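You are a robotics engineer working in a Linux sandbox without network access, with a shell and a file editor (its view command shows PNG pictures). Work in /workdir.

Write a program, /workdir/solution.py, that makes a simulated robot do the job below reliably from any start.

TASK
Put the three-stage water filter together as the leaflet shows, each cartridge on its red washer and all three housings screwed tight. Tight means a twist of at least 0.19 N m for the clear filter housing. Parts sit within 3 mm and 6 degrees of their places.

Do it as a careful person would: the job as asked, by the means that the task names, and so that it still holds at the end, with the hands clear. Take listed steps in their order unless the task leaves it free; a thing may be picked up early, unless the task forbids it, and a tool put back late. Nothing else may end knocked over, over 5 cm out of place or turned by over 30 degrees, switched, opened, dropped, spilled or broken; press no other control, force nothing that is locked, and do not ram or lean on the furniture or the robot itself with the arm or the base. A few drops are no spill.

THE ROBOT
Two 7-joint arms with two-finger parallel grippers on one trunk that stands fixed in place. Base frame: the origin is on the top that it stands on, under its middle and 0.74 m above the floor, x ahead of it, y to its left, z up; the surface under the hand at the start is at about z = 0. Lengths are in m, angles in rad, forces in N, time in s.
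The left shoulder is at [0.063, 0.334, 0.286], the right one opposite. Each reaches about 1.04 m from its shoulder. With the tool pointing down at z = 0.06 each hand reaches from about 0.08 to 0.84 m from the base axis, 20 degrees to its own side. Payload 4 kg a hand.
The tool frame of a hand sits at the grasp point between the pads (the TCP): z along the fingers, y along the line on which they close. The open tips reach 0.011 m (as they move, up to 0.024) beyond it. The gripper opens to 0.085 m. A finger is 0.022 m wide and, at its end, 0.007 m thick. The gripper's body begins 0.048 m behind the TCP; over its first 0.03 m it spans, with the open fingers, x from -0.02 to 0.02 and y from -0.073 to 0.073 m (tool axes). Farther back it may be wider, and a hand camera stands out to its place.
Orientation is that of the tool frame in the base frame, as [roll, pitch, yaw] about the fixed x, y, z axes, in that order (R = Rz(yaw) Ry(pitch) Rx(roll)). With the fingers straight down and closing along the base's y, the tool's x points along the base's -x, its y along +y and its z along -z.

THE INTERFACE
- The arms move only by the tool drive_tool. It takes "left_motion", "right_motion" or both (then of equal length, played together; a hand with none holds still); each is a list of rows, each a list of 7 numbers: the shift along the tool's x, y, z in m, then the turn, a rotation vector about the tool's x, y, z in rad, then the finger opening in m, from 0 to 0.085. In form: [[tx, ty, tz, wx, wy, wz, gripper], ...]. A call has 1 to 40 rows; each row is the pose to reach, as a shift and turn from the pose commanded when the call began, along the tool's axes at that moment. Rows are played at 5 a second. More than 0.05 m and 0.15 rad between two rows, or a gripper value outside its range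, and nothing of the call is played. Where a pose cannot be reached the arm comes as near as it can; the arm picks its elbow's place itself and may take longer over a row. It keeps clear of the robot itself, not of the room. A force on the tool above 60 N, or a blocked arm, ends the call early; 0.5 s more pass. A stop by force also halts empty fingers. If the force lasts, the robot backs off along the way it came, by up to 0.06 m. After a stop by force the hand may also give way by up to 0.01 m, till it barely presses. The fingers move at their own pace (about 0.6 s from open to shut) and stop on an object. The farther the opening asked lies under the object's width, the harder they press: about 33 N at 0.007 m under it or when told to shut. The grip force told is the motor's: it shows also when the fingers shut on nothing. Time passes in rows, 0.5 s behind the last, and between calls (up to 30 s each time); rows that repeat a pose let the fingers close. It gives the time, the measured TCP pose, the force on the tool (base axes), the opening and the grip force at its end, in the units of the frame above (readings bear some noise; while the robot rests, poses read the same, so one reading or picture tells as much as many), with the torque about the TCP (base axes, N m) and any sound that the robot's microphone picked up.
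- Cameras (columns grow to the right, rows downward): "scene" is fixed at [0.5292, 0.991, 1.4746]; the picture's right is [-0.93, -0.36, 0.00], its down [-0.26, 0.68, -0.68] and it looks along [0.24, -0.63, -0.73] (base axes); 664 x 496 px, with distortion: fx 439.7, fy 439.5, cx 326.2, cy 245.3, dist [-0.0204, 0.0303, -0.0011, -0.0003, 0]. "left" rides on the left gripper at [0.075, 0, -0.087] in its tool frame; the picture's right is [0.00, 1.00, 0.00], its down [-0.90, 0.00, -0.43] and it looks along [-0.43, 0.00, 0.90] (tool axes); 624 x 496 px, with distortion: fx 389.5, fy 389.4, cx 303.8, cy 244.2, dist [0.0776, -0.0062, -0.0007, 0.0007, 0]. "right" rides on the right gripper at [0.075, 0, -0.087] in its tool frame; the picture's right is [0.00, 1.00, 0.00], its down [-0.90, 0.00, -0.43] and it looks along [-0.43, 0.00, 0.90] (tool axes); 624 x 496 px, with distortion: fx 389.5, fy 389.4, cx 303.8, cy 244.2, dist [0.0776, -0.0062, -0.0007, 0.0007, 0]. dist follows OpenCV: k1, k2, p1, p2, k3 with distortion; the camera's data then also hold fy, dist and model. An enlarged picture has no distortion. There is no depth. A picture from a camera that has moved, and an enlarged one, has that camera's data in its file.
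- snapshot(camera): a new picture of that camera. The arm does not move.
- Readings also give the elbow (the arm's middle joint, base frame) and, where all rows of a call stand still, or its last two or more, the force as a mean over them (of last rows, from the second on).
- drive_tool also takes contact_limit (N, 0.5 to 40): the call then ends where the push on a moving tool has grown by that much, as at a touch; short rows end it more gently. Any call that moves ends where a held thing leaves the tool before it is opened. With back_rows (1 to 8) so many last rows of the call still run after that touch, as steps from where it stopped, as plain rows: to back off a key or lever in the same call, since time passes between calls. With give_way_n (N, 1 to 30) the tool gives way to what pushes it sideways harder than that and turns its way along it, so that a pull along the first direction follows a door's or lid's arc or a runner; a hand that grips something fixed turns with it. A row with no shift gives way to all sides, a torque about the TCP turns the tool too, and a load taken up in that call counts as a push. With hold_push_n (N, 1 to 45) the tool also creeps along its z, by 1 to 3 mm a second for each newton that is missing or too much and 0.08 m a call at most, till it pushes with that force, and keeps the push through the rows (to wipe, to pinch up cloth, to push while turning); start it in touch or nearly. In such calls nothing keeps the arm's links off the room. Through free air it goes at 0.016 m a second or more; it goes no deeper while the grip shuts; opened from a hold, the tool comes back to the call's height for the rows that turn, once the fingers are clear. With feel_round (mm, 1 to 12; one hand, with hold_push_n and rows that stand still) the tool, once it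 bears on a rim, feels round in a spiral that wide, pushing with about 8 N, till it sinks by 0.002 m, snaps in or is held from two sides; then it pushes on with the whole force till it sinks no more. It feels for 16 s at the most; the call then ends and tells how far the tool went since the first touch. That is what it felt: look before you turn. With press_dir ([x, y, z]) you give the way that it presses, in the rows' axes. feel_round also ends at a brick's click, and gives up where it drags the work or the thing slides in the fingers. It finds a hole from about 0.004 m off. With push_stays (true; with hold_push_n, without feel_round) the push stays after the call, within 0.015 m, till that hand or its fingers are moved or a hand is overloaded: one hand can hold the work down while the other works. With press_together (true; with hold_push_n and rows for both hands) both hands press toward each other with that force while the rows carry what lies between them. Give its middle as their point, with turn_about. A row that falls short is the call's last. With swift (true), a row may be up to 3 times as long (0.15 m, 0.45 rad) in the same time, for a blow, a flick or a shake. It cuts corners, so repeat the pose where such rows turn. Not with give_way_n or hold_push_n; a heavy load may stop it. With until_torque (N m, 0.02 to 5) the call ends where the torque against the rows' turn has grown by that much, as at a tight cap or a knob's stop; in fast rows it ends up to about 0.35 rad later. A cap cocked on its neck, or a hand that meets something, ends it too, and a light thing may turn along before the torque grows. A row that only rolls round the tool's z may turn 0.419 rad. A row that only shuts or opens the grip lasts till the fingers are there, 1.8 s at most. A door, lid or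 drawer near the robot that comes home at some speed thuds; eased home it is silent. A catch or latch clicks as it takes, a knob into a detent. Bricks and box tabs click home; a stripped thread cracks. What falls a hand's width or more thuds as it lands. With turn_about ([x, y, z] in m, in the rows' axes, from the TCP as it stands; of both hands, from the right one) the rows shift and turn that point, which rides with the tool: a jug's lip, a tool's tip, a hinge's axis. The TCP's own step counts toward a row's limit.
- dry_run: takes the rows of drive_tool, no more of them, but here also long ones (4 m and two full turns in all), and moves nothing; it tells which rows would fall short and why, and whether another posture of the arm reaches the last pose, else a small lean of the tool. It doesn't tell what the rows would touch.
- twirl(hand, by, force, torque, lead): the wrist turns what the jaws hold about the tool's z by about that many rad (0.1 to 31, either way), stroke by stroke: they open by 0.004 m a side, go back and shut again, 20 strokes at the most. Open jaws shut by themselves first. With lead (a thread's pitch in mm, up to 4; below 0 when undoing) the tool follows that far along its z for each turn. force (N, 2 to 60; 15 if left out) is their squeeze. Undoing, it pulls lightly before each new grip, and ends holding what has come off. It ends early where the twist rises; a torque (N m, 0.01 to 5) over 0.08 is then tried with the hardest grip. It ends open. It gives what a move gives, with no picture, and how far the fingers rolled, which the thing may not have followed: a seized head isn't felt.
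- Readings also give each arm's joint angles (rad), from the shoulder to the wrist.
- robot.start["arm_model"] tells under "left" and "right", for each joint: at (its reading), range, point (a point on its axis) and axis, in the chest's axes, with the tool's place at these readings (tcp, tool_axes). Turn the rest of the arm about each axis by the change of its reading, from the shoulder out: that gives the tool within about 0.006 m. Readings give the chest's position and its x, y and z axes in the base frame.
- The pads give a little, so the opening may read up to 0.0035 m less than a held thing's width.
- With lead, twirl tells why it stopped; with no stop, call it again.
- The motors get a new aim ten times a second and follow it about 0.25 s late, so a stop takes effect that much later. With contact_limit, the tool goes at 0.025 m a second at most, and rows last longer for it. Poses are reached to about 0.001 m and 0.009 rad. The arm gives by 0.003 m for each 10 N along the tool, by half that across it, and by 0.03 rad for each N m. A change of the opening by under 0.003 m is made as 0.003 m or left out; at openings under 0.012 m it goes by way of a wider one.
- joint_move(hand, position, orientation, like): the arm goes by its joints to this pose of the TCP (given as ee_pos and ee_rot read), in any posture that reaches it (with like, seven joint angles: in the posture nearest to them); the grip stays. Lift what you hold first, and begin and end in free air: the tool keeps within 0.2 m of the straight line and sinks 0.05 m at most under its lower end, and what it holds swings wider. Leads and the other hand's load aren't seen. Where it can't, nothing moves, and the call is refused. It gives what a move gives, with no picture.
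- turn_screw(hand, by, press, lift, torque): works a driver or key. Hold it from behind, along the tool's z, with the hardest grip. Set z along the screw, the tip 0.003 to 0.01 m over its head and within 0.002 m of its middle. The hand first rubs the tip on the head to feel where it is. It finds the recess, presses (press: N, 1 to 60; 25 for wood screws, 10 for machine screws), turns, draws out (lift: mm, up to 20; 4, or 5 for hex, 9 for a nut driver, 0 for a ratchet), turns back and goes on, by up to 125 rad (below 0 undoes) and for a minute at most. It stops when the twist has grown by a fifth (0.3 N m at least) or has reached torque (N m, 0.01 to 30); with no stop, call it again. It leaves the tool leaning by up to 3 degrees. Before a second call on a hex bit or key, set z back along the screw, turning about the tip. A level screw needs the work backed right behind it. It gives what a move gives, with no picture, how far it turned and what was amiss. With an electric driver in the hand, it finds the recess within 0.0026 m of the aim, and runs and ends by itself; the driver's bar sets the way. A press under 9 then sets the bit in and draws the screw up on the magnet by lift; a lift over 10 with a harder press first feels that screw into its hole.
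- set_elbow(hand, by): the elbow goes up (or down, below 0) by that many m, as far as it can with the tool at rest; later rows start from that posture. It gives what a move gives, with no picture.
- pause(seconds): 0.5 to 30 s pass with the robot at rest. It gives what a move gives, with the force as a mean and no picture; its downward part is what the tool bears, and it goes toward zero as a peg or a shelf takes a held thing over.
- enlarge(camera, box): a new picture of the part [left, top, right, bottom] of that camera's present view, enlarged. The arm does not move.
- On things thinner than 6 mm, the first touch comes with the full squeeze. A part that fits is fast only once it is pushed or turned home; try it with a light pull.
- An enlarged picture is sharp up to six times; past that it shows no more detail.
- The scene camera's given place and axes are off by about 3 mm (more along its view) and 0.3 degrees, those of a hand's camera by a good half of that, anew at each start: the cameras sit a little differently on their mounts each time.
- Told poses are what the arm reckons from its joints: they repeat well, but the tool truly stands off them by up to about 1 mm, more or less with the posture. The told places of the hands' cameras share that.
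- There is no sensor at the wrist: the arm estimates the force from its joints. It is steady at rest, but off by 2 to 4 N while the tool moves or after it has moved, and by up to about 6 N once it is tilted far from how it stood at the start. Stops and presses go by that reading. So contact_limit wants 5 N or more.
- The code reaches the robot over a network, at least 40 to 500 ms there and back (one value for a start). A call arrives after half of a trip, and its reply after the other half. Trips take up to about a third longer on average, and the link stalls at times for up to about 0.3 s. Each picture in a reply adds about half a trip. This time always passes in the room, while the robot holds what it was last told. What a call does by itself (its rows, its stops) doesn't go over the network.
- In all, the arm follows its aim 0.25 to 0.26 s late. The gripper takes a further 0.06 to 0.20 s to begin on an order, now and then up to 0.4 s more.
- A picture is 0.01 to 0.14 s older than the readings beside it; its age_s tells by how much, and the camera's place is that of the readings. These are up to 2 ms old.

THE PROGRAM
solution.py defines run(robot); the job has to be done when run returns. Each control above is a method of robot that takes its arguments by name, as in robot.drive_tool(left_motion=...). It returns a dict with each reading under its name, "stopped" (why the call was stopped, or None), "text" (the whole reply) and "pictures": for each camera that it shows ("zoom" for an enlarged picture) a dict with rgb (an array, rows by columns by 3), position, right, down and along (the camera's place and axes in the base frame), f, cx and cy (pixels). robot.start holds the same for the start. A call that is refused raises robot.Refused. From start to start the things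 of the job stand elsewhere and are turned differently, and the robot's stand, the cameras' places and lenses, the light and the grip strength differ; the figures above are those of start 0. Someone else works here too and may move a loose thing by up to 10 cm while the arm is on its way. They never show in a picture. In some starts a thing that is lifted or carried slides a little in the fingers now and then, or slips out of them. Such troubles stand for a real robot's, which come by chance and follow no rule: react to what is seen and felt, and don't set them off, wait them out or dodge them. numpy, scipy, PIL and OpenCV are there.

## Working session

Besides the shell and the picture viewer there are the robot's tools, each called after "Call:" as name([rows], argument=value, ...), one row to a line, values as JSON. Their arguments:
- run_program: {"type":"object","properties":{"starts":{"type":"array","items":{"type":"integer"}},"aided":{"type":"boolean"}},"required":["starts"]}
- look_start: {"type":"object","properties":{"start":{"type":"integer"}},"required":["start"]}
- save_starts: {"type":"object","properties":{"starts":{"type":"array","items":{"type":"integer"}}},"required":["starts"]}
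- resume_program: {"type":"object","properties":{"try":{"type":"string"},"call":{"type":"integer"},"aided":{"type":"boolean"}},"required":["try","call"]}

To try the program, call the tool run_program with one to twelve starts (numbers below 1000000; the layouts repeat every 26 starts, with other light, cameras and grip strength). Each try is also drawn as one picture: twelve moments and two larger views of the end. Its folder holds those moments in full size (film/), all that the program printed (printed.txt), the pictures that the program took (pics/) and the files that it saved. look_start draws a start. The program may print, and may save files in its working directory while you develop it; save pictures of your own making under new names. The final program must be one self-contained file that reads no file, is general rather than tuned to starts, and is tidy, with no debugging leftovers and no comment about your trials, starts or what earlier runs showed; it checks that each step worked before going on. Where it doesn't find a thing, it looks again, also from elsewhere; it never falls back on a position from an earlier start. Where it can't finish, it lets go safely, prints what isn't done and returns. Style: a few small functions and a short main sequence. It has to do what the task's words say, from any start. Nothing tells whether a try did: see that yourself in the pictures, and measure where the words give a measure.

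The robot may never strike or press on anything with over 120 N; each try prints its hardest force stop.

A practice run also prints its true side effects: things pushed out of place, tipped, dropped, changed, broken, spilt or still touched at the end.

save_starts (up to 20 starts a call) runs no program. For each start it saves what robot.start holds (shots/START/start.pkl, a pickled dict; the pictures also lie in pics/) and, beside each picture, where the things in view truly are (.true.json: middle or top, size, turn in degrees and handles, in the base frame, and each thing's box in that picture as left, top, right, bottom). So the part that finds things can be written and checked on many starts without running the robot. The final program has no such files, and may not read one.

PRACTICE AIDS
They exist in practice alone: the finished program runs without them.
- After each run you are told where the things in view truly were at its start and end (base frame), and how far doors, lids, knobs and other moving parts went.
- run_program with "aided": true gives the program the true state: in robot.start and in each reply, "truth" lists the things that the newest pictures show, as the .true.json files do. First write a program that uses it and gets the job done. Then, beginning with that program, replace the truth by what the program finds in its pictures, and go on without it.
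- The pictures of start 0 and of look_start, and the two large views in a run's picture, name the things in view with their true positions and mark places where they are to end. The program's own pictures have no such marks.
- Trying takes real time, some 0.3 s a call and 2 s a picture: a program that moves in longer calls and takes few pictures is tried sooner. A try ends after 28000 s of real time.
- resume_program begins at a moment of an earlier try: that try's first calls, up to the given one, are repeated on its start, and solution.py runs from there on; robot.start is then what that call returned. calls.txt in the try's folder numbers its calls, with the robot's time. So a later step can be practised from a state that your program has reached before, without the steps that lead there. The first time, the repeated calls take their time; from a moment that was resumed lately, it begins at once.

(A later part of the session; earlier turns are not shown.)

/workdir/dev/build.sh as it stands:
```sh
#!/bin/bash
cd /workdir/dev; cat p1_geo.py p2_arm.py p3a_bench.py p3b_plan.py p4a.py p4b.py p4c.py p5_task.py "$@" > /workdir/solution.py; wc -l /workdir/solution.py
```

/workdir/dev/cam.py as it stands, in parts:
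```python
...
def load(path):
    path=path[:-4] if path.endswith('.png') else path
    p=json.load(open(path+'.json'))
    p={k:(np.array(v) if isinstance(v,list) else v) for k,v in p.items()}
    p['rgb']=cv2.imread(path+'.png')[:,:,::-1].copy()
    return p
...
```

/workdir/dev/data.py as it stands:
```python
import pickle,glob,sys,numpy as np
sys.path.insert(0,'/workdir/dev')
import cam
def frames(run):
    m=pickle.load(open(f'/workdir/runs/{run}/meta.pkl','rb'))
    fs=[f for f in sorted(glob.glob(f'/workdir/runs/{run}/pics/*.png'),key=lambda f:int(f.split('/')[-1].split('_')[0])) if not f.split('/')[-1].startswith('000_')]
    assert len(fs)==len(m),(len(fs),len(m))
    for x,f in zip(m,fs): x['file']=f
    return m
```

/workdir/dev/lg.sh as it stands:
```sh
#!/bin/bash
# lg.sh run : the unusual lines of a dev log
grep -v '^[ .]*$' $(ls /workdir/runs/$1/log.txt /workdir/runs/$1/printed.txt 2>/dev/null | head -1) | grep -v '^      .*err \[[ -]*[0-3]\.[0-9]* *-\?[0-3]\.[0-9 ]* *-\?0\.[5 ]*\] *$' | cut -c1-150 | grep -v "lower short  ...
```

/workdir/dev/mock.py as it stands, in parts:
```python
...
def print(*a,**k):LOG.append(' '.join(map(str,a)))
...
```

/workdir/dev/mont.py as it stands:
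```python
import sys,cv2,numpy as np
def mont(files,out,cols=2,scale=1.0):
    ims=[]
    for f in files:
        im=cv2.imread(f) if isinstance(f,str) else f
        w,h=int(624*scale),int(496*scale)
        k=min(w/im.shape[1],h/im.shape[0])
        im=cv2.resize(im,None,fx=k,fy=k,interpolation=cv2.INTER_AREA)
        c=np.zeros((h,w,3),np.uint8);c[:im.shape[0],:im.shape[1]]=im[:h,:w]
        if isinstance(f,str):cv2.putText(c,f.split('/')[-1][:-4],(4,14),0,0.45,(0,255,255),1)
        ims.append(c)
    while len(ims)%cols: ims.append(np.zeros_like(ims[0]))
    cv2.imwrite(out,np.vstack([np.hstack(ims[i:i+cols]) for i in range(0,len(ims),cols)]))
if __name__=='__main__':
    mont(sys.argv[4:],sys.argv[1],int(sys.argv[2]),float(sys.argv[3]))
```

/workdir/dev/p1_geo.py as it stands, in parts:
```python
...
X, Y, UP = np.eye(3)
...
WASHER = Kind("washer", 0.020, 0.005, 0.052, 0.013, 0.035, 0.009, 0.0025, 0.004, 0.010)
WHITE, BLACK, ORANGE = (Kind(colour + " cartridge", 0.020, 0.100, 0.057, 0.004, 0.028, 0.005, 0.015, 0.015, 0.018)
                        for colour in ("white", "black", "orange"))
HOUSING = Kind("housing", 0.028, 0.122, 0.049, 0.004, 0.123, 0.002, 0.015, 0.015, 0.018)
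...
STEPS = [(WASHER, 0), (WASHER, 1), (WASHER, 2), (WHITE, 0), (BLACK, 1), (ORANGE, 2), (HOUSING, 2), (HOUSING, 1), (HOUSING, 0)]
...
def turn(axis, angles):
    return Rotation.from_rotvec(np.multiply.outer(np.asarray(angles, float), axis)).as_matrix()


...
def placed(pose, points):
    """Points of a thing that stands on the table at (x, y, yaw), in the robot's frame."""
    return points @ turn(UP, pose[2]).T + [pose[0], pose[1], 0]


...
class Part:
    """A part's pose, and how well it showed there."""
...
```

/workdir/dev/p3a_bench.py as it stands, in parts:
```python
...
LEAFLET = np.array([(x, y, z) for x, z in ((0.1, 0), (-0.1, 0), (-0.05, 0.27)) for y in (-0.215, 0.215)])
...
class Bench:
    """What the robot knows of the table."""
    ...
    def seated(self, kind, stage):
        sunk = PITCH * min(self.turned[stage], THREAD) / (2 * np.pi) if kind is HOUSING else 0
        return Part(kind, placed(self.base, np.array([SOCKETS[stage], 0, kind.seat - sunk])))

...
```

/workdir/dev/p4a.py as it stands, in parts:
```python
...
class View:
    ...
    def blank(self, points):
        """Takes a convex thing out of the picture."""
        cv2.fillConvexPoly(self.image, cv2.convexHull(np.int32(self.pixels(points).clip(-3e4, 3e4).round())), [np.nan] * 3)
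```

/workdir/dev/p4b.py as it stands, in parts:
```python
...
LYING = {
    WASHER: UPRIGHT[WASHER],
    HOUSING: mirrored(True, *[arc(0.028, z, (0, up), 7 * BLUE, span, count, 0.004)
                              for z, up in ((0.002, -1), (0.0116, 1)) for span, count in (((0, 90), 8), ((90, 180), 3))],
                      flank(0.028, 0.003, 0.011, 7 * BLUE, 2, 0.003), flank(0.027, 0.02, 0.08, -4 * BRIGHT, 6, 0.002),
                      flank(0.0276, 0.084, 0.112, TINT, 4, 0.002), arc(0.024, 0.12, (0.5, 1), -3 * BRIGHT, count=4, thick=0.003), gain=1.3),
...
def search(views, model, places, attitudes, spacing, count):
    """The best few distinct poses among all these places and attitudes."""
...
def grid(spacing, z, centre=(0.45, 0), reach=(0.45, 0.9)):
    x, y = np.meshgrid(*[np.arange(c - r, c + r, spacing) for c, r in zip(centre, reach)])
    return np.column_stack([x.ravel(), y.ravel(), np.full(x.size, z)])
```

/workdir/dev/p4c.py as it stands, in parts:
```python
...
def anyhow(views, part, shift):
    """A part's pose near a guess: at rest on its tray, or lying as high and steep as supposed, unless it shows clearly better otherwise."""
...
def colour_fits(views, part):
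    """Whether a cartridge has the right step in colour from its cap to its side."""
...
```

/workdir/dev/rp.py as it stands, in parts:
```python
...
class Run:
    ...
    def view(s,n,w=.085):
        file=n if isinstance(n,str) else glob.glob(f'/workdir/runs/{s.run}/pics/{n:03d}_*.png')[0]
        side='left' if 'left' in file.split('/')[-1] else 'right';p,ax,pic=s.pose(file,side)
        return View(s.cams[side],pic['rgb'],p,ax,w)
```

Call:
run_program(starts=[125,132,135,137,142,145], aided=true)

```text
start 125: the program ran to its end; ended at 2318 s after 741 calls; force stops 0; side effects: none; picture: runs/037_start125/film.png
truly, at the start (base frame, m): water filter base middle [0.23, 0.217, 0.106], turned -102.0 degrees; red sealing washer middle [0.161, 0.591, 0.016], turned -91.0 degrees; red sealing washer middle [0.16, 0.521, 0.016], turned -91.0 degrees; red sealing washer middle [0.159, 0.451, 0.016], turned -91.0 degrees; white sediment cartridge middle [0.253, 0.519, 0.054], turned -91.0 degrees; black carbon cartridge middle [0.252, 0.449, 0.054], turned -91.0 degrees; orange resin cartridge middle [0.254, 0.589, 0.054], turned -91.0 degrees; clear filter housing middle [0.135, -0.033, 0.065], turned -90.0 degrees; clear filter housing middle [0.225, -0.095, 0.065], turned -90.0 degrees; clear filter housing middle [0.135, -0.157, 0.065], turned -90.0 degrees; rack crank middle [0.3, 0.79, 0.492], turned to 0.0 degrees (shut 0.0, open 1080.0); water filter leaflet middle [0.471, 0.274, 0.133], turned -102.0 degrees; housing tray middle [0.18, -0.095, 0.007], turned -90.0 degrees; cartridge tray middle [0.208, 0.52, 0.01], turned -91.0 degrees
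truly, at the end (base frame, m): water filter base middle [0.23, 0.217, 0.106], turned -102.0 degrees; red sealing washer middle [0.217, 0.158, 0.055], turned 159.0 degrees; red sealing washer middle [0.235, 0.241, 0.055], turned 131.0 degrees; red sealing washer middle [0.253, 0.324, 0.055], turned 165.0 degrees; white sediment cartridge middle [0.323, 0.218, 0.041], turned 78.0 degrees; black carbon cartridge middle [0.252, 0.449, 0.054], turned -91.0 degrees; orange resin cartridge middle [0.254, 0.589, 0.054], turned -91.0 degrees; clear filter housing middle [0.135, -0.033, 0.065], turned -90.0 degrees; clear filter housing middle [0.225, -0.095, 0.065], turned -90.0 degrees; clear filter housing middle [0.135, -0.157, 0.065], turned -90.0 degrees; housing tray middle [0.18, -0.095, 0.007], turned -90.0 degrees; water filter leaflet middle [0.471, 0.274, 0.133], turned -102.0 degrees
truly, parts that move: rack crank turns from 0 (shut) to 1080 (open) degrees: 0 at the start, 0 to 0 on the way, 0 at the end
Trying again: the white cartridge is not in its place.
Looking again: a white cartridge is not in sight.
Trying again: neither arm can take the white cartridge to its socket.
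Looking again: a white cartridge is not in sight.
Trying again: neither arm can take the white cartridge to its socket.
Trying again: the white cartridge is no longer where it was.
Looking again: a white cartridge is not in sight.
Trying again: neither arm can take the white cartridge to its socket.
Looking again: a white cartridge is not in sight.
Trying again: neither arm can take the white cartridge to its socket.
Looking again: a white cartridge is not in sight.
Trying again: neither arm can take the white cartridge to its socket.
Looking again: a white cartridge is not in sight.
Trying again: neither arm can take the white cartridge to its socket.
Looking again: a white cartridge is not in sight.
Looking again: a white cartridge is not in sight.
Looking again: a white cartridge is not in sight.
Looking again: a white cartridge is not in sight.
Trying again: neither arm can take the white cartridge to its socket.
Looking again: a white cartridge is not in sight.
Trying again: neither arm can take the white cartridge to its socket.
Trying again: the white cartridge is no longer where it was.
Looking again: a white cartridge is not in sight.
Trying again: neither arm can take the white cartridge to its socket.
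Looking again: a white cartridge is not in sight.
Giving up: neither arm can take the white cartridge to its socket. Not done: fitting the white cartridge of stage 1, fitting the black cartridge of stage 2, fitting the orange cartridge of stage 3, fitting the housing of stage 3, fitting the housing of stage 2, fitting the housing of stage 1, tightening stage 1, tightening stage 2, tightening stage 3.

start 132: the program ran to its end; ended at 969 s after 508 calls; force stops 0; side effects: none; picture: runs/037_start132/film.png
truly, at the start (base frame, m): water filter base middle [0.241, -0.188, 0.106], turned 71.0 degrees; red sealing washer middle [0.167, 0.187, 0.016], turned -93.0 degrees; red sealing washer middle [0.164, 0.117, 0.016], turned -93.0 degrees; red sealing washer middle [0.161, 0.047, 0.016], turned -93.0 degrees; orange resin cartridge middle [0.26, 0.183, 0.054], turned -93.0 degrees; clear filter housing middle [0.201, -0.453, 0.065], turned -100.0 degrees; clear filter housing middle [0.279, -0.53, 0.065], turned -100.0 degrees; clear filter housing middle [0.179, -0.575, 0.065], turned -100.0 degrees; water filter leaflet middle [0.483, -0.156, 0.133], turned -96.0 degrees; housing tray middle [0.234, -0.522, 0.007], turned -100.0 degrees; rack crank middle [0.3, 0.39, 0.492], turned to 0.0 degrees (shut 0.0, open 1080.0); cartridge tray middle [0.212, 0.115, 0.01], turned -93.0 degrees
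truly, at the end (base frame, m): water filter base middle [0.24, -0.188, 0.106], turned 71.0 degrees; red sealing washer middle [0.232, -0.212, 0.055], turned 177.0 degrees; red sealing washer middle [0.205, -0.292, 0.055], turned 119.0 degrees; white sediment cartridge middle [0.205, -0.292, 0.107], turned -90.0 degrees; black carbon cartridge middle [0.232, -0.212, 0.107], turned -144.0 degrees; orange resin cartridge middle [0.259, -0.13, 0.107], turned -47.0 degrees; clear filter housing middle [0.26, -0.131, 0.101], turned 24.0 degrees; clear filter housing middle [0.232, -0.211, 0.101], turned -35.0 degrees; clear filter housing middle [0.205, -0.292, 0.101], turned -13.0 degrees; water filter leaflet middle [0.483, -0.156, 0.133], turned -96.0 degrees; housing tray middle [0.234, -0.522, 0.007], turned -100.0 degrees
truly, parts that move: rack crank turns from 0 (shut) to 1080 (open) degrees: 0 at the start, 0 to 0 on the way, 0 at the end
Trying again: the white cartridge is not in its place.
The filter is assembled.

start 135: the program ran to its end; ended at 1283 s after 612 calls; force stops 0; side effects: none; picture: runs/037_start135/film.png
truly, at the start (base frame, m): water filter base middle [0.231, 0.22, 0.106], turned 76.0 degrees; red sealing washer middle [0.154, 0.589, 0.016], turned -90.0 degrees; red sealing washer middle [0.154, 0.519, 0.016], turned -90.0 degrees; red sealing washer middle [0.154, 0.449, 0.016], turned -90.0 degrees; white sediment cartridge middle [0.247, 0.519, 0.054], turned -90.0 degrees; black carbon cartridge middle [0.247, 0.449, 0.054], turned -90.0 degrees; orange resin cartridge middle [0.247, 0.589, 0.054], turned -90.0 degrees; clear filter housing middle [0.135, -0.033, 0.065], turned -90.0 degrees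; clear filter housing middle [0.225, -0.095, 0.065], turned -90.0 degrees; clear filter housing middle [0.135, -0.157, 0.065], turned -90.0 degrees; rack crank middle [0.3, 0.79, 0.492], turned to 0.0 degrees (shut 0.0, open 1080.0); water filter leaflet middle [0.506, 0.25, 0.133], turned -98.0 degrees; housing tray middle [0.18, -0.095, 0.007], turned -90.0 degrees; cartridge tray middle [0.202, 0.519, 0.01], turned -90.0 degrees
truly, at the end (base frame, m): water filter base middle [0.231, 0.22, 0.106], turned 76.0 degrees; red sealing washer middle [0.246, 0.278, 0.055], turned 73.0 degrees; red sealing washer middle [0.225, 0.196, 0.055], turned 132.0 degrees; red sealing washer middle [0.204, 0.114, 0.055], turned 142.0 degrees; white sediment cartridge middle [0.203, 0.114, 0.107], turned 44.0 degrees; black carbon cartridge middle [0.226, 0.196, 0.107], turned -176.0 degrees; orange resin cartridge middle [0.246, 0.278, 0.107], turned -163.0 degrees; clear filter housing middle [0.246, 0.278, 0.101], turned -177.0 degrees; clear filter housing middle [0.225, 0.196, 0.101], turned 60.0 degrees; clear filter housing middle [0.204, 0.113, 0.101], turned 48.0 degrees; housing tray middle [0.18, -0.095, 0.007], turned -90.0 degrees; rack crank middle [0.3, 0.79, 0.492], turned to 0.0 degrees (shut 0.0, open 1080.0); water filter leaflet middle [0.506, 0.25, 0.133], turned -98.0 degrees; cartridge tray middle [0.202, 0.519, 0.01], turned -90.0 degrees
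truly, parts that move: rack crank turns from 0 (shut) to 1080 (open) degrees: 0 at the start, 0 to 0 on the way, 0 at the end
Trying again: the white cartridge is not in its place.
Trying again: the left hand was stopped (stopped in row 4 (left hand): the held thing left the tool; the commanded pose is now the measured one).
Trying again: the left hand was stopped (stopped in row 4 (left hand): the held thing left the tool; the commanded pose is now the measured one).
The filter is assembled.

start 137: the program ran to its end; ended at 1075 s after 513 calls; force stops 0; side effects: none; picture: runs/037_start137/film.png
truly, at the start (base frame, m): water filter base middle [0.202, 0.197, 0.106], turned -87.0 degrees; red sealing washer middle [0.19, 0.574, 0.016], turned -96.0 degrees; red sealing washer middle [0.183, 0.504, 0.016], turned -96.0 degrees; red sealing washer middle [0.176, 0.434, 0.016], turned -96.0 degrees; white sediment cartridge middle [0.276, 0.495, 0.054], turned -96.0 degrees; black carbon cartridge middle [0.269, 0.425, 0.054], turned -96.0 degrees; orange resin cartridge middle [0.283, 0.564, 0.054], turned -96.0 degrees; clear filter housing middle [0.17, -0.053, 0.065], turned -97.0 degrees; clear filter housing middle [0.252, -0.125, 0.065], turned -97.0 degrees; clear filter housing middle [0.155, -0.176, 0.065], turned -97.0 degrees; rack crank middle [0.3, 0.79, 0.492], turned to 0.0 degrees (shut 0.0, open 1080.0); water filter leaflet middle [0.524, 0.213, 0.133], turned -94.0 degrees; cartridge tray middle [0.231, 0.499, 0.01], turned -96.0 degrees; housing tray middle [0.207, -0.12, 0.007], turned -97.0 degrees
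truly, at the end (base frame, m): water filter base middle [0.202, 0.198, 0.106], turned -87.0 degrees; red sealing washer middle [0.206, 0.138, 0.055], turned 123.0 degrees; red sealing washer middle [0.201, 0.222, 0.055], turned 144.0 degrees; white sediment cartridge middle [0.197, 0.308, 0.107], turned -152.0 degrees; black carbon cartridge middle [0.202, 0.222, 0.107], turned -172.0 degrees; orange resin cartridge middle [0.206, 0.137, 0.107], turned 72.0 degrees; clear filter housing middle [0.205, 0.138, 0.101], turned -99.0 degrees; clear filter housing middle [0.201, 0.223, 0.101], turned 127.0 degrees; clear filter housing middle [0.196, 0.307, 0.101], turned 143.0 degrees; cartridge tray middle [0.231, 0.499, 0.01], turned -96.0 degrees; water filter leaflet middle [0.524, 0.213, 0.133], turned -94.0 degrees
truly, parts that move: rack crank turns from 0 (shut) to 1080 (open) degrees: 0 at the start, 0 to 0 on the way, 0 at the end
Trying again: the orange cartridge is not in its place.
The filter is assembled.

start 142: the program ran to its end; ended at 954 s after 461 calls; force stops 0; side effects: none; picture: runs/037_start142/film.png
truly, at the start (base frame, m): water filter base middle [0.372, -0.018, 0.106], turned 90.0 degrees; red sealing washer middle [0.468, -0.385, 0.016], turned 90.0 degrees; red sealing washer middle [0.468, -0.315, 0.016], turned 90.0 degrees; red sealing washer middle [0.468, -0.245, 0.016], turned 90.0 degrees; white sediment cartridge middle [0.375, -0.315, 0.054], turned 90.0 degrees; black carbon cartridge middle [0.375, -0.245, 0.054], turned 90.0 degrees; orange resin cartridge middle [0.375, -0.385, 0.054], turned 90.0 degrees; clear filter housing middle [0.465, 0.233, 0.065], turned 90.0 degrees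; clear filter housing middle [0.375, 0.295, 0.065], turned 90.0 degrees; clear filter housing middle [0.465, 0.357, 0.065], turned 90.0 degrees; cartridge tray middle [0.42, -0.315, 0.01], turned 90.0 degrees
truly, at the end (base frame, m): water filter base middle [0.372, -0.018, 0.106], turned 90.0 degrees; red sealing washer middle [0.372, -0.043, 0.055], turned 136.0 degrees; red sealing washer middle [0.372, -0.128, 0.055], turned 106.0 degrees; white sediment cartridge middle [0.371, -0.128, 0.107], turned 180.0 degrees; black carbon cartridge middle [0.373, -0.043, 0.107], turned -23.0 degrees; orange resin cartridge middle [0.372, 0.042, 0.107], turned -164.0 degrees; clear filter housing middle [0.372, 0.042, 0.101], turned 45.0 degrees; clear filter housing middle [0.372, -0.043, 0.101], turned 80.0 degrees; clear filter housing middle [0.372, -0.128, 0.101], turned 15.0 degrees; water filter leaflet middle [0.177, 0.018, 0.133], turned 93.0 degrees; cartridge tray middle [0.42, -0.315, 0.01], turned 90.0 degrees
Trying again: the black cartridge is not in its place.
The filter is assembled.

start 145: the program ran to its end; ended at 1103 s after 531 calls; force stops 0; side effects: none; picture: runs/037_start145/film.png
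truly, at the start (base frame, m): water filter base middle [0.195, -0.202, 0.106], turned -88.0 degrees; red sealing washer middle [0.143, 0.19, 0.016], turned -90.0 degrees; red sealing washer middle [0.142, 0.12, 0.016], turned -90.0 degrees; red sealing washer middle [0.142, 0.05, 0.016], turned -90.0 degrees; white sediment cartridge middle [0.235, 0.12, 0.054], turned -90.0 degrees; orange resin cartridge middle [0.236, 0.19, 0.054], turned -90.0 degrees; clear filter housing middle [0.213, -0.45, 0.065], turned -112.0 degrees; clear filter housing middle [0.274, -0.541, 0.065], turned -112.0 degrees; clear filter housing middle [0.167, -0.565, 0.065], turned -112.0 degrees; housing tray middle [0.232, -0.525, 0.007], turned -112.0 degrees; water filter leaflet middle [0.524, -0.247, 0.133], turned -84.0 degrees
truly, at the end (base frame, m): water filter base middle [0.196, -0.202, 0.106], turned -89.0 degrees; red sealing washer middle [0.198, -0.262, 0.055], turned 89.0 degrees; red sealing washer middle [0.195, -0.177, 0.055], turned 178.0 degrees; red sealing washer middle [0.193, -0.093, 0.055], turned -179.0 degrees; white sediment cartridge middle [0.193, -0.093, 0.107], turned 83.0 degrees; black carbon cartridge middle [0.195, -0.177, 0.107], turned -91.0 degrees; orange resin cartridge middle [0.197, -0.263, 0.107], turned 30.0 degrees; clear filter housing middle [0.197, -0.262, 0.101], turned -53.0 degrees; clear filter housing middle [0.195, -0.177, 0.101], turned -20.0 degrees; clear filter housing middle [0.193, -0.092, 0.101], turned 7.0 degrees; cartridge tray middle [0.19, 0.12, 0.01], turned -90.0 degrees; housing tray middle [0.232, -0.525, 0.007], turned -112.0 degrees; water filter leaflet middle [0.524, -0.247, 0.133], turned -84.0 degrees
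Trying again: the white cartridge is not in its place.
The filter is assembled.
```

```bash
cd /workdir/dev; ./build.sh; for s in 125 132 135 137 142 145; do echo "== $s"; ./lg.sh 037_start$s | head -24; done
```

```text
1155 /workdir/solution.py
== 125
130 MIS white cartridge -0.46 False
135   lower short 11.6 [0.1 1.9 2.1]
166   lower short 11.5 [-0.3  2.4  1.7]
202   lower short 24.2 [-0.3 -0.2  3.8]
202    put washer 0.58 moved [ 0.   0.  -0.4] err [-2.1 -0.6  2.4]
207   FEEL [ -1.7  -0.8 -11. ] True
235   lower short 14.5 [0.5 3.6 1. ]
236   MISPUT
238 TROUBLE in ('check', 'white cartridge', 0) the white cartridge is not in its place
324   MISSING 16 a white cartridge is not in sight
      white cartridge [234.3  72.4   4. ] 0.27 err [ -88.7 -145.6   13. ] tilt 120 vs 0.0
380 TROUBLE in ('check', 'white cartridge', 0) neither arm can take the white cartridge to its socket
492   MISSING 16 a white cartridge is not in sight
      white cartridge [233.9  71.9   4. ] 0.25 err [ -89.1 -146.1   13. ] tilt 120 vs 0.0
548 TROUBLE in ('check', 'white cartridge', 0) neither arm can take the white cartridge to its socket
      white cartridge [785.3 620.8   4. ] 0.25 err [462.3 402.8  13. ] tilt 120 vs 0.0
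698 TROUBLE in ('pick', 'white cartridge') the white cartridge is no longer where it was
786   MISSING 16 a white cartridge is not in sight
      white cartridge [234.   72.4   4. ] 0.26 err [ -89.  -145.6   13. ] tilt 120 vs 0.0
835 TROUBLE in ('check', 'white cartridge', 0) neither arm can take the white cartridge to its socket
948   MISSING 16 a white cartridge is not in sight
      white cartridge [234.   72.3   4. ] 0.26 err [ -89.  -145.7   13. ] tilt 120 vs 0.0
1005 TROUBLE in ('check', 'white cartridge', 0) neither arm can take the white cartridge to its socket
1118   MISSING 16 a white cartridge is not in sight
== 132
134 MIS white cartridge -0.08 True
173   lower short 21.2 [ 0.9  2.4 -0.6]
173    put washer 0.56 moved [ 0.   0.  -0.2] err [-1.   0.   0.4]
179   FEEL [ -0.6   1.5 -11. ] True
212   lower short 11.4 [ 0.1  0.9 -1.5]
253    peek white cartridge 0.68 moved [-0.7 -0.2 -2.9] err [-0.7 -0.  -0.3] tilt 2 vs 1.6
257   lower short 13.2 [ 0.   0.4 -1.2]
258   MISPUT
636    peek white cartridge -0.07 moved [4.3 3.1 0. ] err -
656 TROUBLE in ('peek', 'housing', 0) the white cartridge is not in its place
      white cartridge [ 260.2 -369.7   18. ] 0.74 err [ 0.5 -1.1 -0.4] tilt 90 vs 89.4
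736 == white cartridge right lying to [ 200.6 -452.9    4. ] tilt 60 cost 2.4 3.1
772   see white cartridge 0.68 False [ 0.8 -1.4 -0.4] tilt 90 vs 89.4
774   see white cartridge 0.68 False [ 0.7 -1.  -0.4] tilt 90 vs 89.4
792    peek white cartridge 0.31 moved [-0.9  0.3 -1.5] err [-0.1 -1.2 -6.1]
== 135
150 MIS white cartridge 0.1 False
155   lower short 22.4 [-1.1  0.1  2.6]
155    put washer 0.32 moved [ 0.   0.  -0.4] err [-1.8  1.4 -1.5]
161   FEEL [-3.6  1.7 -9.9] True
201   lower short 11.6 [-0.7 -0.2  1.9]
241   lower short 21.0 [-1.4  1.2 -0.4]
241    put washer 0.27 moved [ 0.   0.  -0.3] err [-0.5  0.7 -0.8]
245   FEEL [-0.2 -0.1 -9.4] True
283   lower short 13.4 [-1.6 -0.1  3.7]
284   MISPUT
285 TROUBLE in ('check', 'white cartridge', 0) the white cartridge is not in its place
      white cartridge [304.6  63.4  18.2] 0.81 err [-0.2 -0.  -0.6] tilt 90 vs 89.7
384 == white cartridge right lying to [329.3 -79.9   0. ] tilt 75 cost 1.5 4.8
425   see white cartridge 0.67 False [-0.7  0.5 -0.6] tilt 90 vs 89.7
426   see white cartridge 0.64 False [-0.5  0.5 -0.6] tilt 90 vs 89.7
548 STOPPED stopped in row 4 (left hand): the held thing left the tool; the commanded pose is now the 
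548 TROUBLE in ('peek', 'orange cartridge', 2) the left hand was stopped (stopped in row 4 (left hand): the held thing left the tool; the commanded po
634 SWING OFF left [18.7 -0.7 18.   0.6  0.7 -0.  -0.8]
1018 STOPPED stopped in row 4 (left hand): the held thing left the tool; the commanded pose is now the 
1018 TROUBLE in ('peek', 'housing', 0) the left hand was stopped (stopped in row 4 (left hand): the held thing left the tool; the commanded pose is no
== 137
150 MIS orange cartridge 0.12 True
156   lower short 10.3 [1.3 1.8 2.3]
196   lower short 11.7 [0.6 1.2 1.1]
230    peek washer 0.37 moved [ 0.  0. -6.] err [-2.  -0.3 -6. ] tilt 3 vs 0.1
236   lower short 15.6 [0.5 1.8 0.2]
236    put washer 0.40 moved [0.  0.  0.3] err [-2.9 -0.7 -5.5] tilt 3 vs 0.1
240   FEEL [ 0.1 -0.3 -8.1] True
345   lower short 12.3 [ 0.5  0.1 -0.7]
346   MISPUT
384    peek orange cartridge 0.18 moved [0.8 2.9 0. ] err [-103.8   28.1   69. ] tilt 115 vs 0.0
396    peek housing 0.72 moved [ 0.5 -0.5  7.4] err [ 1.2 -1.6  3.3] tilt 2 vs 1.1
409 TROUBLE in ('peek', 'housing', 2) the orange cartridge is not in its place
      orange cartridge [263.4 116.4  46.9] 0.74 err [ 1.2  1.1 -5.3] tilt 115 vs 106.5
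510 == orange cartridge right lying to [370.9 -43.6   0. ] tilt 75 cost 1.4 4.8
549   see orange cartridge 0.62 False [-6.8  0.  -5.3] tilt 115 vs 106.5
551   see orange cartridge 0.54 False [-6.5  0.4 -5.3] tilt 115 vs 106.5
573    peek orange cartridge 0.63 moved [ 5.4 -5.5  9.5] err [-3.3  3.4 -0.3] tilt 9 vs 6.1
670    put housing 0.55 moved [ 0.3 -1.2  1.9] err [ 0.8 -0.3  0.6]
== 142
103    peek washer 0.66 moved [ 0.   0.  -0.4] err [-0.   0.3 -0.8] tilt 2 vs 0.2
103 MIS black cartridge -0.61 True
204   lower short 17.4 [-2.9  0.3  1.1]
204    put white cartridge 0.70 moved [ 2.5 -0.7  4.8] err [0.5 0.4 0.2] tilt 2 vs 1.1
211   FEEL [ -2.4   0.3 -13.5] True
243   lower short 13.7 [-2.8 -1.2  0.7]
244   MISPUT
471    peek black cartridge 0.32 moved [  2.9 -11.8   0. ] err [-105.5   23.8   88. ] tilt 90 vs 0.0
492 TROUBLE in ('peek', 'housing', 1) the black cartridge is not in its place
      black cartridge [450.  -40.8  17.9] 0.73 err [ 1.3 -0.9 -0. ] tilt 90 vs 88.8
553 == black cartridge right lying to [ 375.6 -245.6    4. ] tilt 45 cost 1.9 1.5
588   see black cartridge 0.77 False [ 0.5 -0.1 -0. ] tilt 90 vs 88.8
590   see black cartridge 0.77 False [ 0.3 -0.2 -0. ] tilt 90 vs 88.8
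668   see housing 0.83 False [ 0.3 -0.8 -1.9]
672   see housing 0.80 False [ 0.2 -0.5 -2.3]
693    peek housing 0.61 moved [-0.6 -1.   8.8] err [-1.1 -1.5  4.4]
704   lower short 10.2 [-2.7 -0.9  0.7]
704    put housing 0.54 moved [0.1 0.2 1.9] err [-0.9 -0.7  3.1]
711   FEEL [ 0.1  0.3 -0.2] True
== 145
134 MIS white cartridge 0.74 True
171   lower short 10.6 [1.7 1.5 0.4]
213   lower short 10.8 [-1.  -0.4  0.8]
252   lower short 13.8 [ 1.1 -0.1  3.4]
254   MISPUT
292 == orange cartridge left  to [ 196. -262.   57.] tilt 20 cost 1.1 1.1
679    peek white cartridge 0.15 moved [0.9 1.3 0. ] err [-186.2   38.8   88. ] tilt 90 vs 0.0
701 TROUBLE in ('peek', 'housing', 0) the white cartridge is not in its place
      white cartridge [ 363.4 -178.1   20. ] 0.73 err [-0.2 -0.2  0.3] tilt 90 vs 90.8
786 == white cartridge right lying to [385.1  56.8  20. ] tilt 0 cost 1.7 0.5
840   see white cartridge 0.72 False [-0.8  0.2  0.3] tilt 90 vs 90.8
842   see white cartridge 0.67 False [-0.4 -0.1  0.3] tilt 90 vs 90.8
858    peek white cartridge 0.46 moved [ 1.  -0.  -0.6] err [ 0.5  0.8 -1.7] tilt 89 vs 86.7
866 == white cartridge left lying to [435.1  56.8   0. ] tilt 45 cost 3.0 2.0
893   see white cartridge 0.34 False [1.2 0.2 1. ] tilt 90 vs 90.0
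895   see white cartridge 0.46 False [-0.7  0.2 -0.8] tilt 90 vs 90.3
```

```bash
cd /workdir/dev; python3 - <<'EOF'
import data,mont,subprocess
F=data.frames('037_start125')
for i,f in enumerate(F[:62]):
    T=[t for t in f['truth'] or [] if 'white' in t['name']]
    if i>22:print(i,f['file'][-14:],f['tag'],f['p'].round(2),T and (T[0]['centre'],T[0]['tilt'],T[0]['yaw']))
EOF
```

```text
23 s/119_left.png ('put', 'washer') [0.22 0.16 0.09] ([0.253, 0.519, 0.054], 0, -91.0)
24 s/124_left.png ('check', 'washer', 2) [0.22 0.16 0.17] ([0.253, 0.519, 0.054], 0, -91.0)
25 s/128_left.png ('pick', 'white cartridge') [0.25 0.52 0.22] ([0.253, 0.519, 0.054], 0, -91.0)
26 s/131_left.png ('pick', 'white cartridge') [0.25 0.52 0.14] ([0.253, 0.519, 0.054], 0, -91.0)
27 s/140_left.png ('peek', 'white cartridge', 0) [0.31 0.34 0.18] ([0.304, 0.338, 0.135], 0, 179.0)
28 s/145_left.png ('check', 'white cartridge', 0) [0.26 0.32 0.25] ([0.323, 0.218, 0.041], 120, 78.0)
29 /150_right.png survey [ 0.43 -0.14  0.39] ([0.323, 0.218, 0.041], 120, 78.0)
30 /153_right.png survey [ 0.43 -0.14  0.39] ([0.323, 0.218, 0.041], 120, 78.0)
31 /155_right.png survey [ 0.43 -0.14  0.39] ([0.323, 0.218, 0.041], 120, 78.0)
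32 /157_right.png survey [ 0.43 -0.14  0.39] ([0.323, 0.218, 0.041], 120, 78.0)
33 s/162_left.png survey [0.42 0.15 0.39] ([0.323, 0.218, 0.041], 120, 78.0)
34 s/164_left.png survey [0.42 0.15 0.39] ([0.323, 0.218, 0.041], 120, 78.0)
35 s/166_left.png survey [0.42 0.15 0.39] ([0.323, 0.218, 0.041], 120, 78.0)
36 s/169_left.png survey [0.42 0.15 0.39] ([0.323, 0.218, 0.041], 120, 78.0)
37 s/173_left.png survey [0.29 0.51 0.39] ([0.323, 0.218, 0.041], 120, 78.0)
38 s/175_left.png survey [0.29 0.51 0.39] ([0.323, 0.218, 0.041], 120, 78.0)
39 s/178_left.png survey [0.29 0.51 0.39] ([0.323, 0.218, 0.041], 120, 78.0)
40 s/180_left.png survey [0.29 0.51 0.39] ([0.323, 0.218, 0.041], 120, 78.0)
41 /183_right.png survey [ 0.25 -0.08  0.39] ([0.323, 0.218, 0.041], 120, 78.0)
42 /185_right.png survey [ 0.25 -0.08  0.39] ([0.323, 0.218, 0.041], 120, 78.0)
43 /188_right.png survey [ 0.25 -0.08  0.39] ([0.323, 0.218, 0.041], 120, 78.0)
44 /190_right.png survey [ 0.25 -0.08  0.39] ([0.323, 0.218, 0.041], 120, 78.0)
45 s/196_left.png survey [ 0.3  -0.    0.39] ([0.323, 0.218, 0.041], 120, 78.0)
46 s/198_left.png survey [ 0.3  -0.    0.39] ([0.323, 0.218, 0.041], 120, 78.0)
47 s/200_left.png survey [ 0.3  -0.    0.39] ([0.323, 0.218, 0.041], 120, 78.0)
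48 s/203_left.png survey [ 0.3  -0.    0.39] ([0.323, 0.218, 0.041], 120, 78.0)
49 s/209_left.png survey [0.42 0.15 0.39] ([0.323, 0.218, 0.041], 120, 78.0)
50 s/211_left.png survey [0.42 0.15 0.39] ([0.323, 0.218, 0.041], 120, 78.0)
51 s/213_left.png survey [0.42 0.15 0.39] ([0.323, 0.218, 0.041], 120, 78.0)
52 s/215_left.png survey [0.42 0.15 0.39] ([0.323, 0.218, 0.041], 120, 78.0)
53 /219_right.png survey [ 0.42 -0.15  0.39] ([0.323, 0.218, 0.041], 120, 78.0)
54 /221_right.png survey [ 0.42 -0.15  0.39] ([0.323, 0.218, 0.041], 120, 78.0)
55 /223_right.png survey [ 0.42 -0.15  0.39] ([0.323, 0.218, 0.041], 120, 78.0)
56 /225_right.png survey [ 0.42 -0.15  0.39] ([0.323, 0.218, 0.041], 120, 78.0)
57 s/229_left.png survey [0.29 0.51 0.39] ([0.323, 0.218, 0.041], 120, 78.0)
58 s/232_left.png survey [0.3  0.51 0.39] ([0.323, 0.218, 0.041], 120, 78.0)
59 s/234_left.png survey [0.3  0.51 0.39] ([0.323, 0.218, 0.041], 120, 78.0)
60 s/236_left.png survey [0.29 0.51 0.39] ([0.323, 0.218, 0.041], 120, 78.0)
61 /239_right.png survey [ 0.25 -0.07  0.39] ([0.323, 0.218, 0.041], 120, 78.0)
```

```bash
cd /workdir/runs/037_start125/pics; wc -l /workdir/solution.py; grep -c "dev shim" /workdir/solution.py; python3 /workdir/dev/mont.py /tmp/m1.png 2 0.9 145_left.png 162_left.png 164_left.png 166_left.png
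```

```text
1155 /workdir/solution.py
0
```

View /tmp/m1.png

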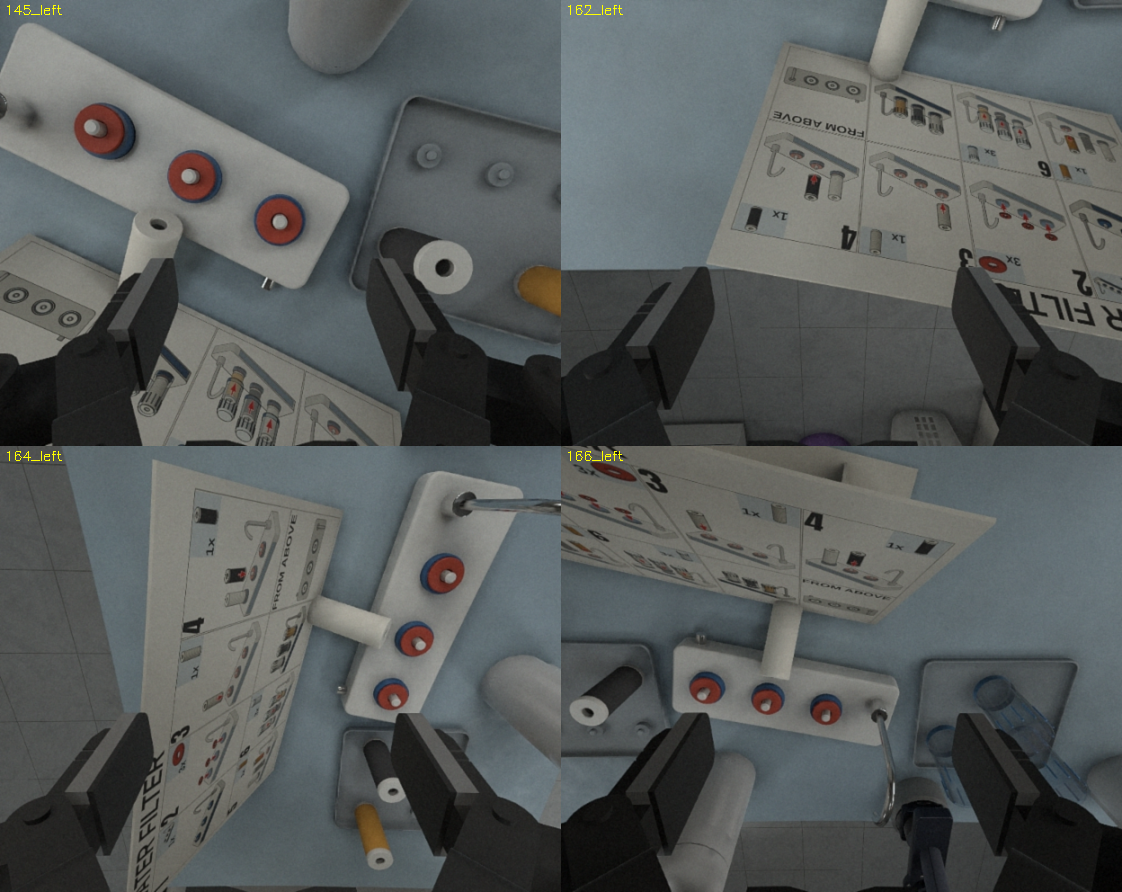

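```bash
cd /workdir/dev; grep -h "^      .*cartridge.* 4\. *\] 0\.[0-5]" /workdir/runs/02[3-9]*/{log,printed}.txt /workdir/runs/03*/log.txt 2>/dev/null | awk '{print}' | sort | uniq | head -30
cat > c1.py <<'EOF'
from rp import *
R=Run('037_start125');F=data.frames('037_start125');views=[R.view(f['file']) for f in F[29:45]]
ST=pickle.load(open('/workdir/runs/037_start125/states.pkl','rb'));s=pickle.loads(ST[1][2]);K={k.name:k for k in(WASHER,WHITE,BLACK,ORANGE,HOUSING)}
mk=lambda L:[Part(K[n],f,a) for n,f,a in L]
b=Bench(s['base'],s['leaflet'],mk(s['loose']),mk(s['homes']),fitted=STEPS[:3])
for v in views:v.blank(placed(b.leaflet,LEAFLET))
ax=turn(UP,np.radians(168))@[np.cos(.52),0,np.sin(.52)];true=Part(WHITE,np.array([.323,.218,.041])-.05*ax,ax)
a=anyhow(views,true,.01);print('from truth',a.middle,a.axis,a.score,colour_fits(views,a))
last=b.seated(WHITE,0)
for pitch,z in((0,.026),(.4,.022),(-.4,.06)):
    t=time.time();att=turn(UP,np.radians(np.arange(0,360,10)))@turn(Y,np.pi/2-pitch)
    for foot,axes in search(views,LYING[WHITE],grid(.007,z,last.foot[:2],(.35,.35)),att,.007,5):
        a=anyhow(views,Part(WHITE,foot,axes[:,2]),.01);print(pitch,foot,'->',a.middle,a.axis,round(a.score,2))
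    print(time.time()-t)
pickle.dump((s,true.foot,true.axis),open('/tmp/c1.pkl','wb'))
EOF
time python3 c1.py
```

```text
      white cartridge [233.6  71.9   4. ] 0.26 err [ -89.4 -146.1   13. ] tilt 120 vs 0.0
      white cartridge [233.8  72.2   4. ] 0.25 err [ -89.2 -145.8   13. ] tilt 120 vs 0.0
      white cartridge [233.9  71.9   4. ] 0.25 err [ -89.1 -146.1   13. ] tilt 120 vs 0.0
      white cartridge [234.   71.9   4. ] 0.25 err [ -89.  -146.1   13. ] tilt 120 vs 0.0
      white cartridge [234.   72.3   4. ] 0.26 err [ -89.  -145.7   13. ] tilt 120 vs 0.0
      white cartridge [234.   72.4   4. ] 0.26 err [ -89.  -145.6   13. ] tilt 120 vs 0.0
      white cartridge [234.1  72.4   4. ] 0.26 err [ -88.9 -145.6   13. ] tilt 120 vs 0.0
      white cartridge [234.1  72.4   4. ] 0.27 err [ -88.9 -145.6   13. ] tilt 120 vs 0.0
      white cartridge [234.3  72.4   4. ] 0.27 err [ -88.7 -145.6   13. ] tilt 120 vs 0.0
      white cartridge [785.3 620.8   4. ] 0.25 err [462.3 402.8  13. ] tilt 120 vs 0.0
      white cartridge [786.2 619.8   4. ] 0.25 err [463.2 401.8  13. ] tilt 120 vs 0.0
from truth [0.32 0.22 0.04] [-0.85  0.18  0.5 ] 0.6356640663303312 True
0 [0.31 0.35 0.03] -> [0.26 0.36 0.03] [-0.98  0.21  0.  ] 0.42
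0 [0.21 0.37 0.03] -> [0.26 0.36 0.03] [ 0.98 -0.21  0.  ] 0.42
0 [0.16 0.09 0.03] -> [0.21 0.08 0.03] [ 0.98 -0.19  0.  ] 0.32
0 [0.25 0.07 0.03] -> [0.21 0.08 0.03] [-0.98  0.2   0.  ] 0.32
0 [0.26 0.23 0.03] -> [0.31 0.23 0.03] [ 0.96 -0.29  0.  ] 0.34
21.39863681793213
0.4 [0.36 0.21 0.02] -> [0.32 0.22 0.04] [-0.85  0.18  0.5 ] 0.64
0.4 [0.31 0.35 0.02] -> [0.26 0.35 0.04] [-0.91  0.11  0.39] 0.32
0.4 [0.3  0.23 0.02] -> [0.34 0.21 0.04] [ 0.83 -0.41  0.39] 0.3
0.4 [0.37 0.19 0.02] -> [0.32 0.22 0.04] [-0.85  0.2   0.49] 0.63
0.4 [0.33 0.2  0.02] -> [0.36 0.23 0.04] [0.49 0.78 0.39] 0.31
20.930650234222412
-0.4 [0.27 0.23 0.06] -> [0.32 0.22 0.04] [ 0.85 -0.18 -0.5 ] 0.64
-0.4 [0.21 0.35 0.06] -> [0.26 0.35 0.04] [ 0.92 -0.05 -0.39] 0.32
-0.4 [0.38 0.18 0.06] -> [0.34 0.21 0.04] [-0.68  0.62 -0.39] 0.31
-0.4 [0.39 0.27 0.06] -> [0.36 0.23 0.04] [-0.5  -0.77 -0.39] 0.31
-0.4 [0.32 0.23 0.06] -> [0.28 0.21 0.04] [-0.81 -0.45 -0.39] 0.26
21.588317155838013
real	1m6.472s
user	1m3.360s
sys	0m4.266s
```

```bash
cd /workdir/dev; cat y6.py; cat par.sh
```

```text
# toppled parts, end to end in the mock
from mock import *
import mock,os
from builtins import print
from f4 import cases
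G=mock.__dict__
PL=[];_pf=G['plan_fit']
def pf(arms,b,seat):
    p=_pf(arms,b,seat);PL.append((('fit' if p.target is seat else 'lay' if p.target.lying else 'up')+p.arm.side[0],round(np.degrees(np.arccos(min(1,-p.put.axes[2,2])))),round(float(p.pick.cost),1),round(float(p.put.cost),1)));return p
G['plan_fit']=pf
LOW=[1];B=[None];_n=Arm.note
def note(s,r):
    x=_n(s,r)
    if B[0]: LOW[0]=min(LOW[0],min(t(s.link_points(s.q)[0]).min()-LINK_RADIUS for t in B[0].limits()+B[0].furniture()))
    return x
Arm.note=note
_jm=Mock.joint_move
def jm(s,hand,position,orientation,like):
    a=s.k[hand];o=s.k['left' if hand=='right' else 'right'];a.width=s.w[hand]
    g=gaps(a,np.array(like),o.solids(o.q))[0]
    if g.min()<.018:raise s.Refused(f'{g.argmin()} {g.min()*1e3:.0f}')
    return _jm(s,hand,position,orientation,like)
Mock.joint_move=jm
for n in map(int,sys.argv[1:]):
    B[0]=None
    for m,arms,b,p,seat,k in cases(n):
        if os.environ.get('KS') and str(k) not in os.environ['KS']:continue
        t=time.time();PL.clear();LOG.clear();info=(p.middle[:2],round(np.degrees(heading(p.axis))));LOW[0]=1;B[0]=b;m.warn.clear()
        b.loose=[q for q in b.loose if q is p or q.kind is not HOUSING or p.kind is not HOUSING]
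        try:persist(fit,arms,b,*STEPS[k]);res='OK'
        except Trouble as e:res="NO";LOG.append(" "*14+str(e));arms[0].load=arms[1].load=None
        print(n,k,res,*info,PL,[l[18:62].replace('arm does not get on','') for l in LOG if isinstance(l,str)],f'low {LOW[0]*1e3:.0f} {time.time()-t:.0f}s',len(m.warn) or '',flush=True)
        withdraw(arms);survey(arms,b)
#!/bin/bash
# par.sh script from to
export OMP_NUM_THREADS=1 OPENBLAS_NUM_THREADS=1
(python3 $1 $(seq $2 2 $3) > /tmp/a.txt 2>&1 & python3 $1 $(seq $(($2+1)) 2 $3) > /tmp/b.txt 2>&1; wait); sort -s -n -k1,1 /tmp/a.txt /tmp/b.txt
```

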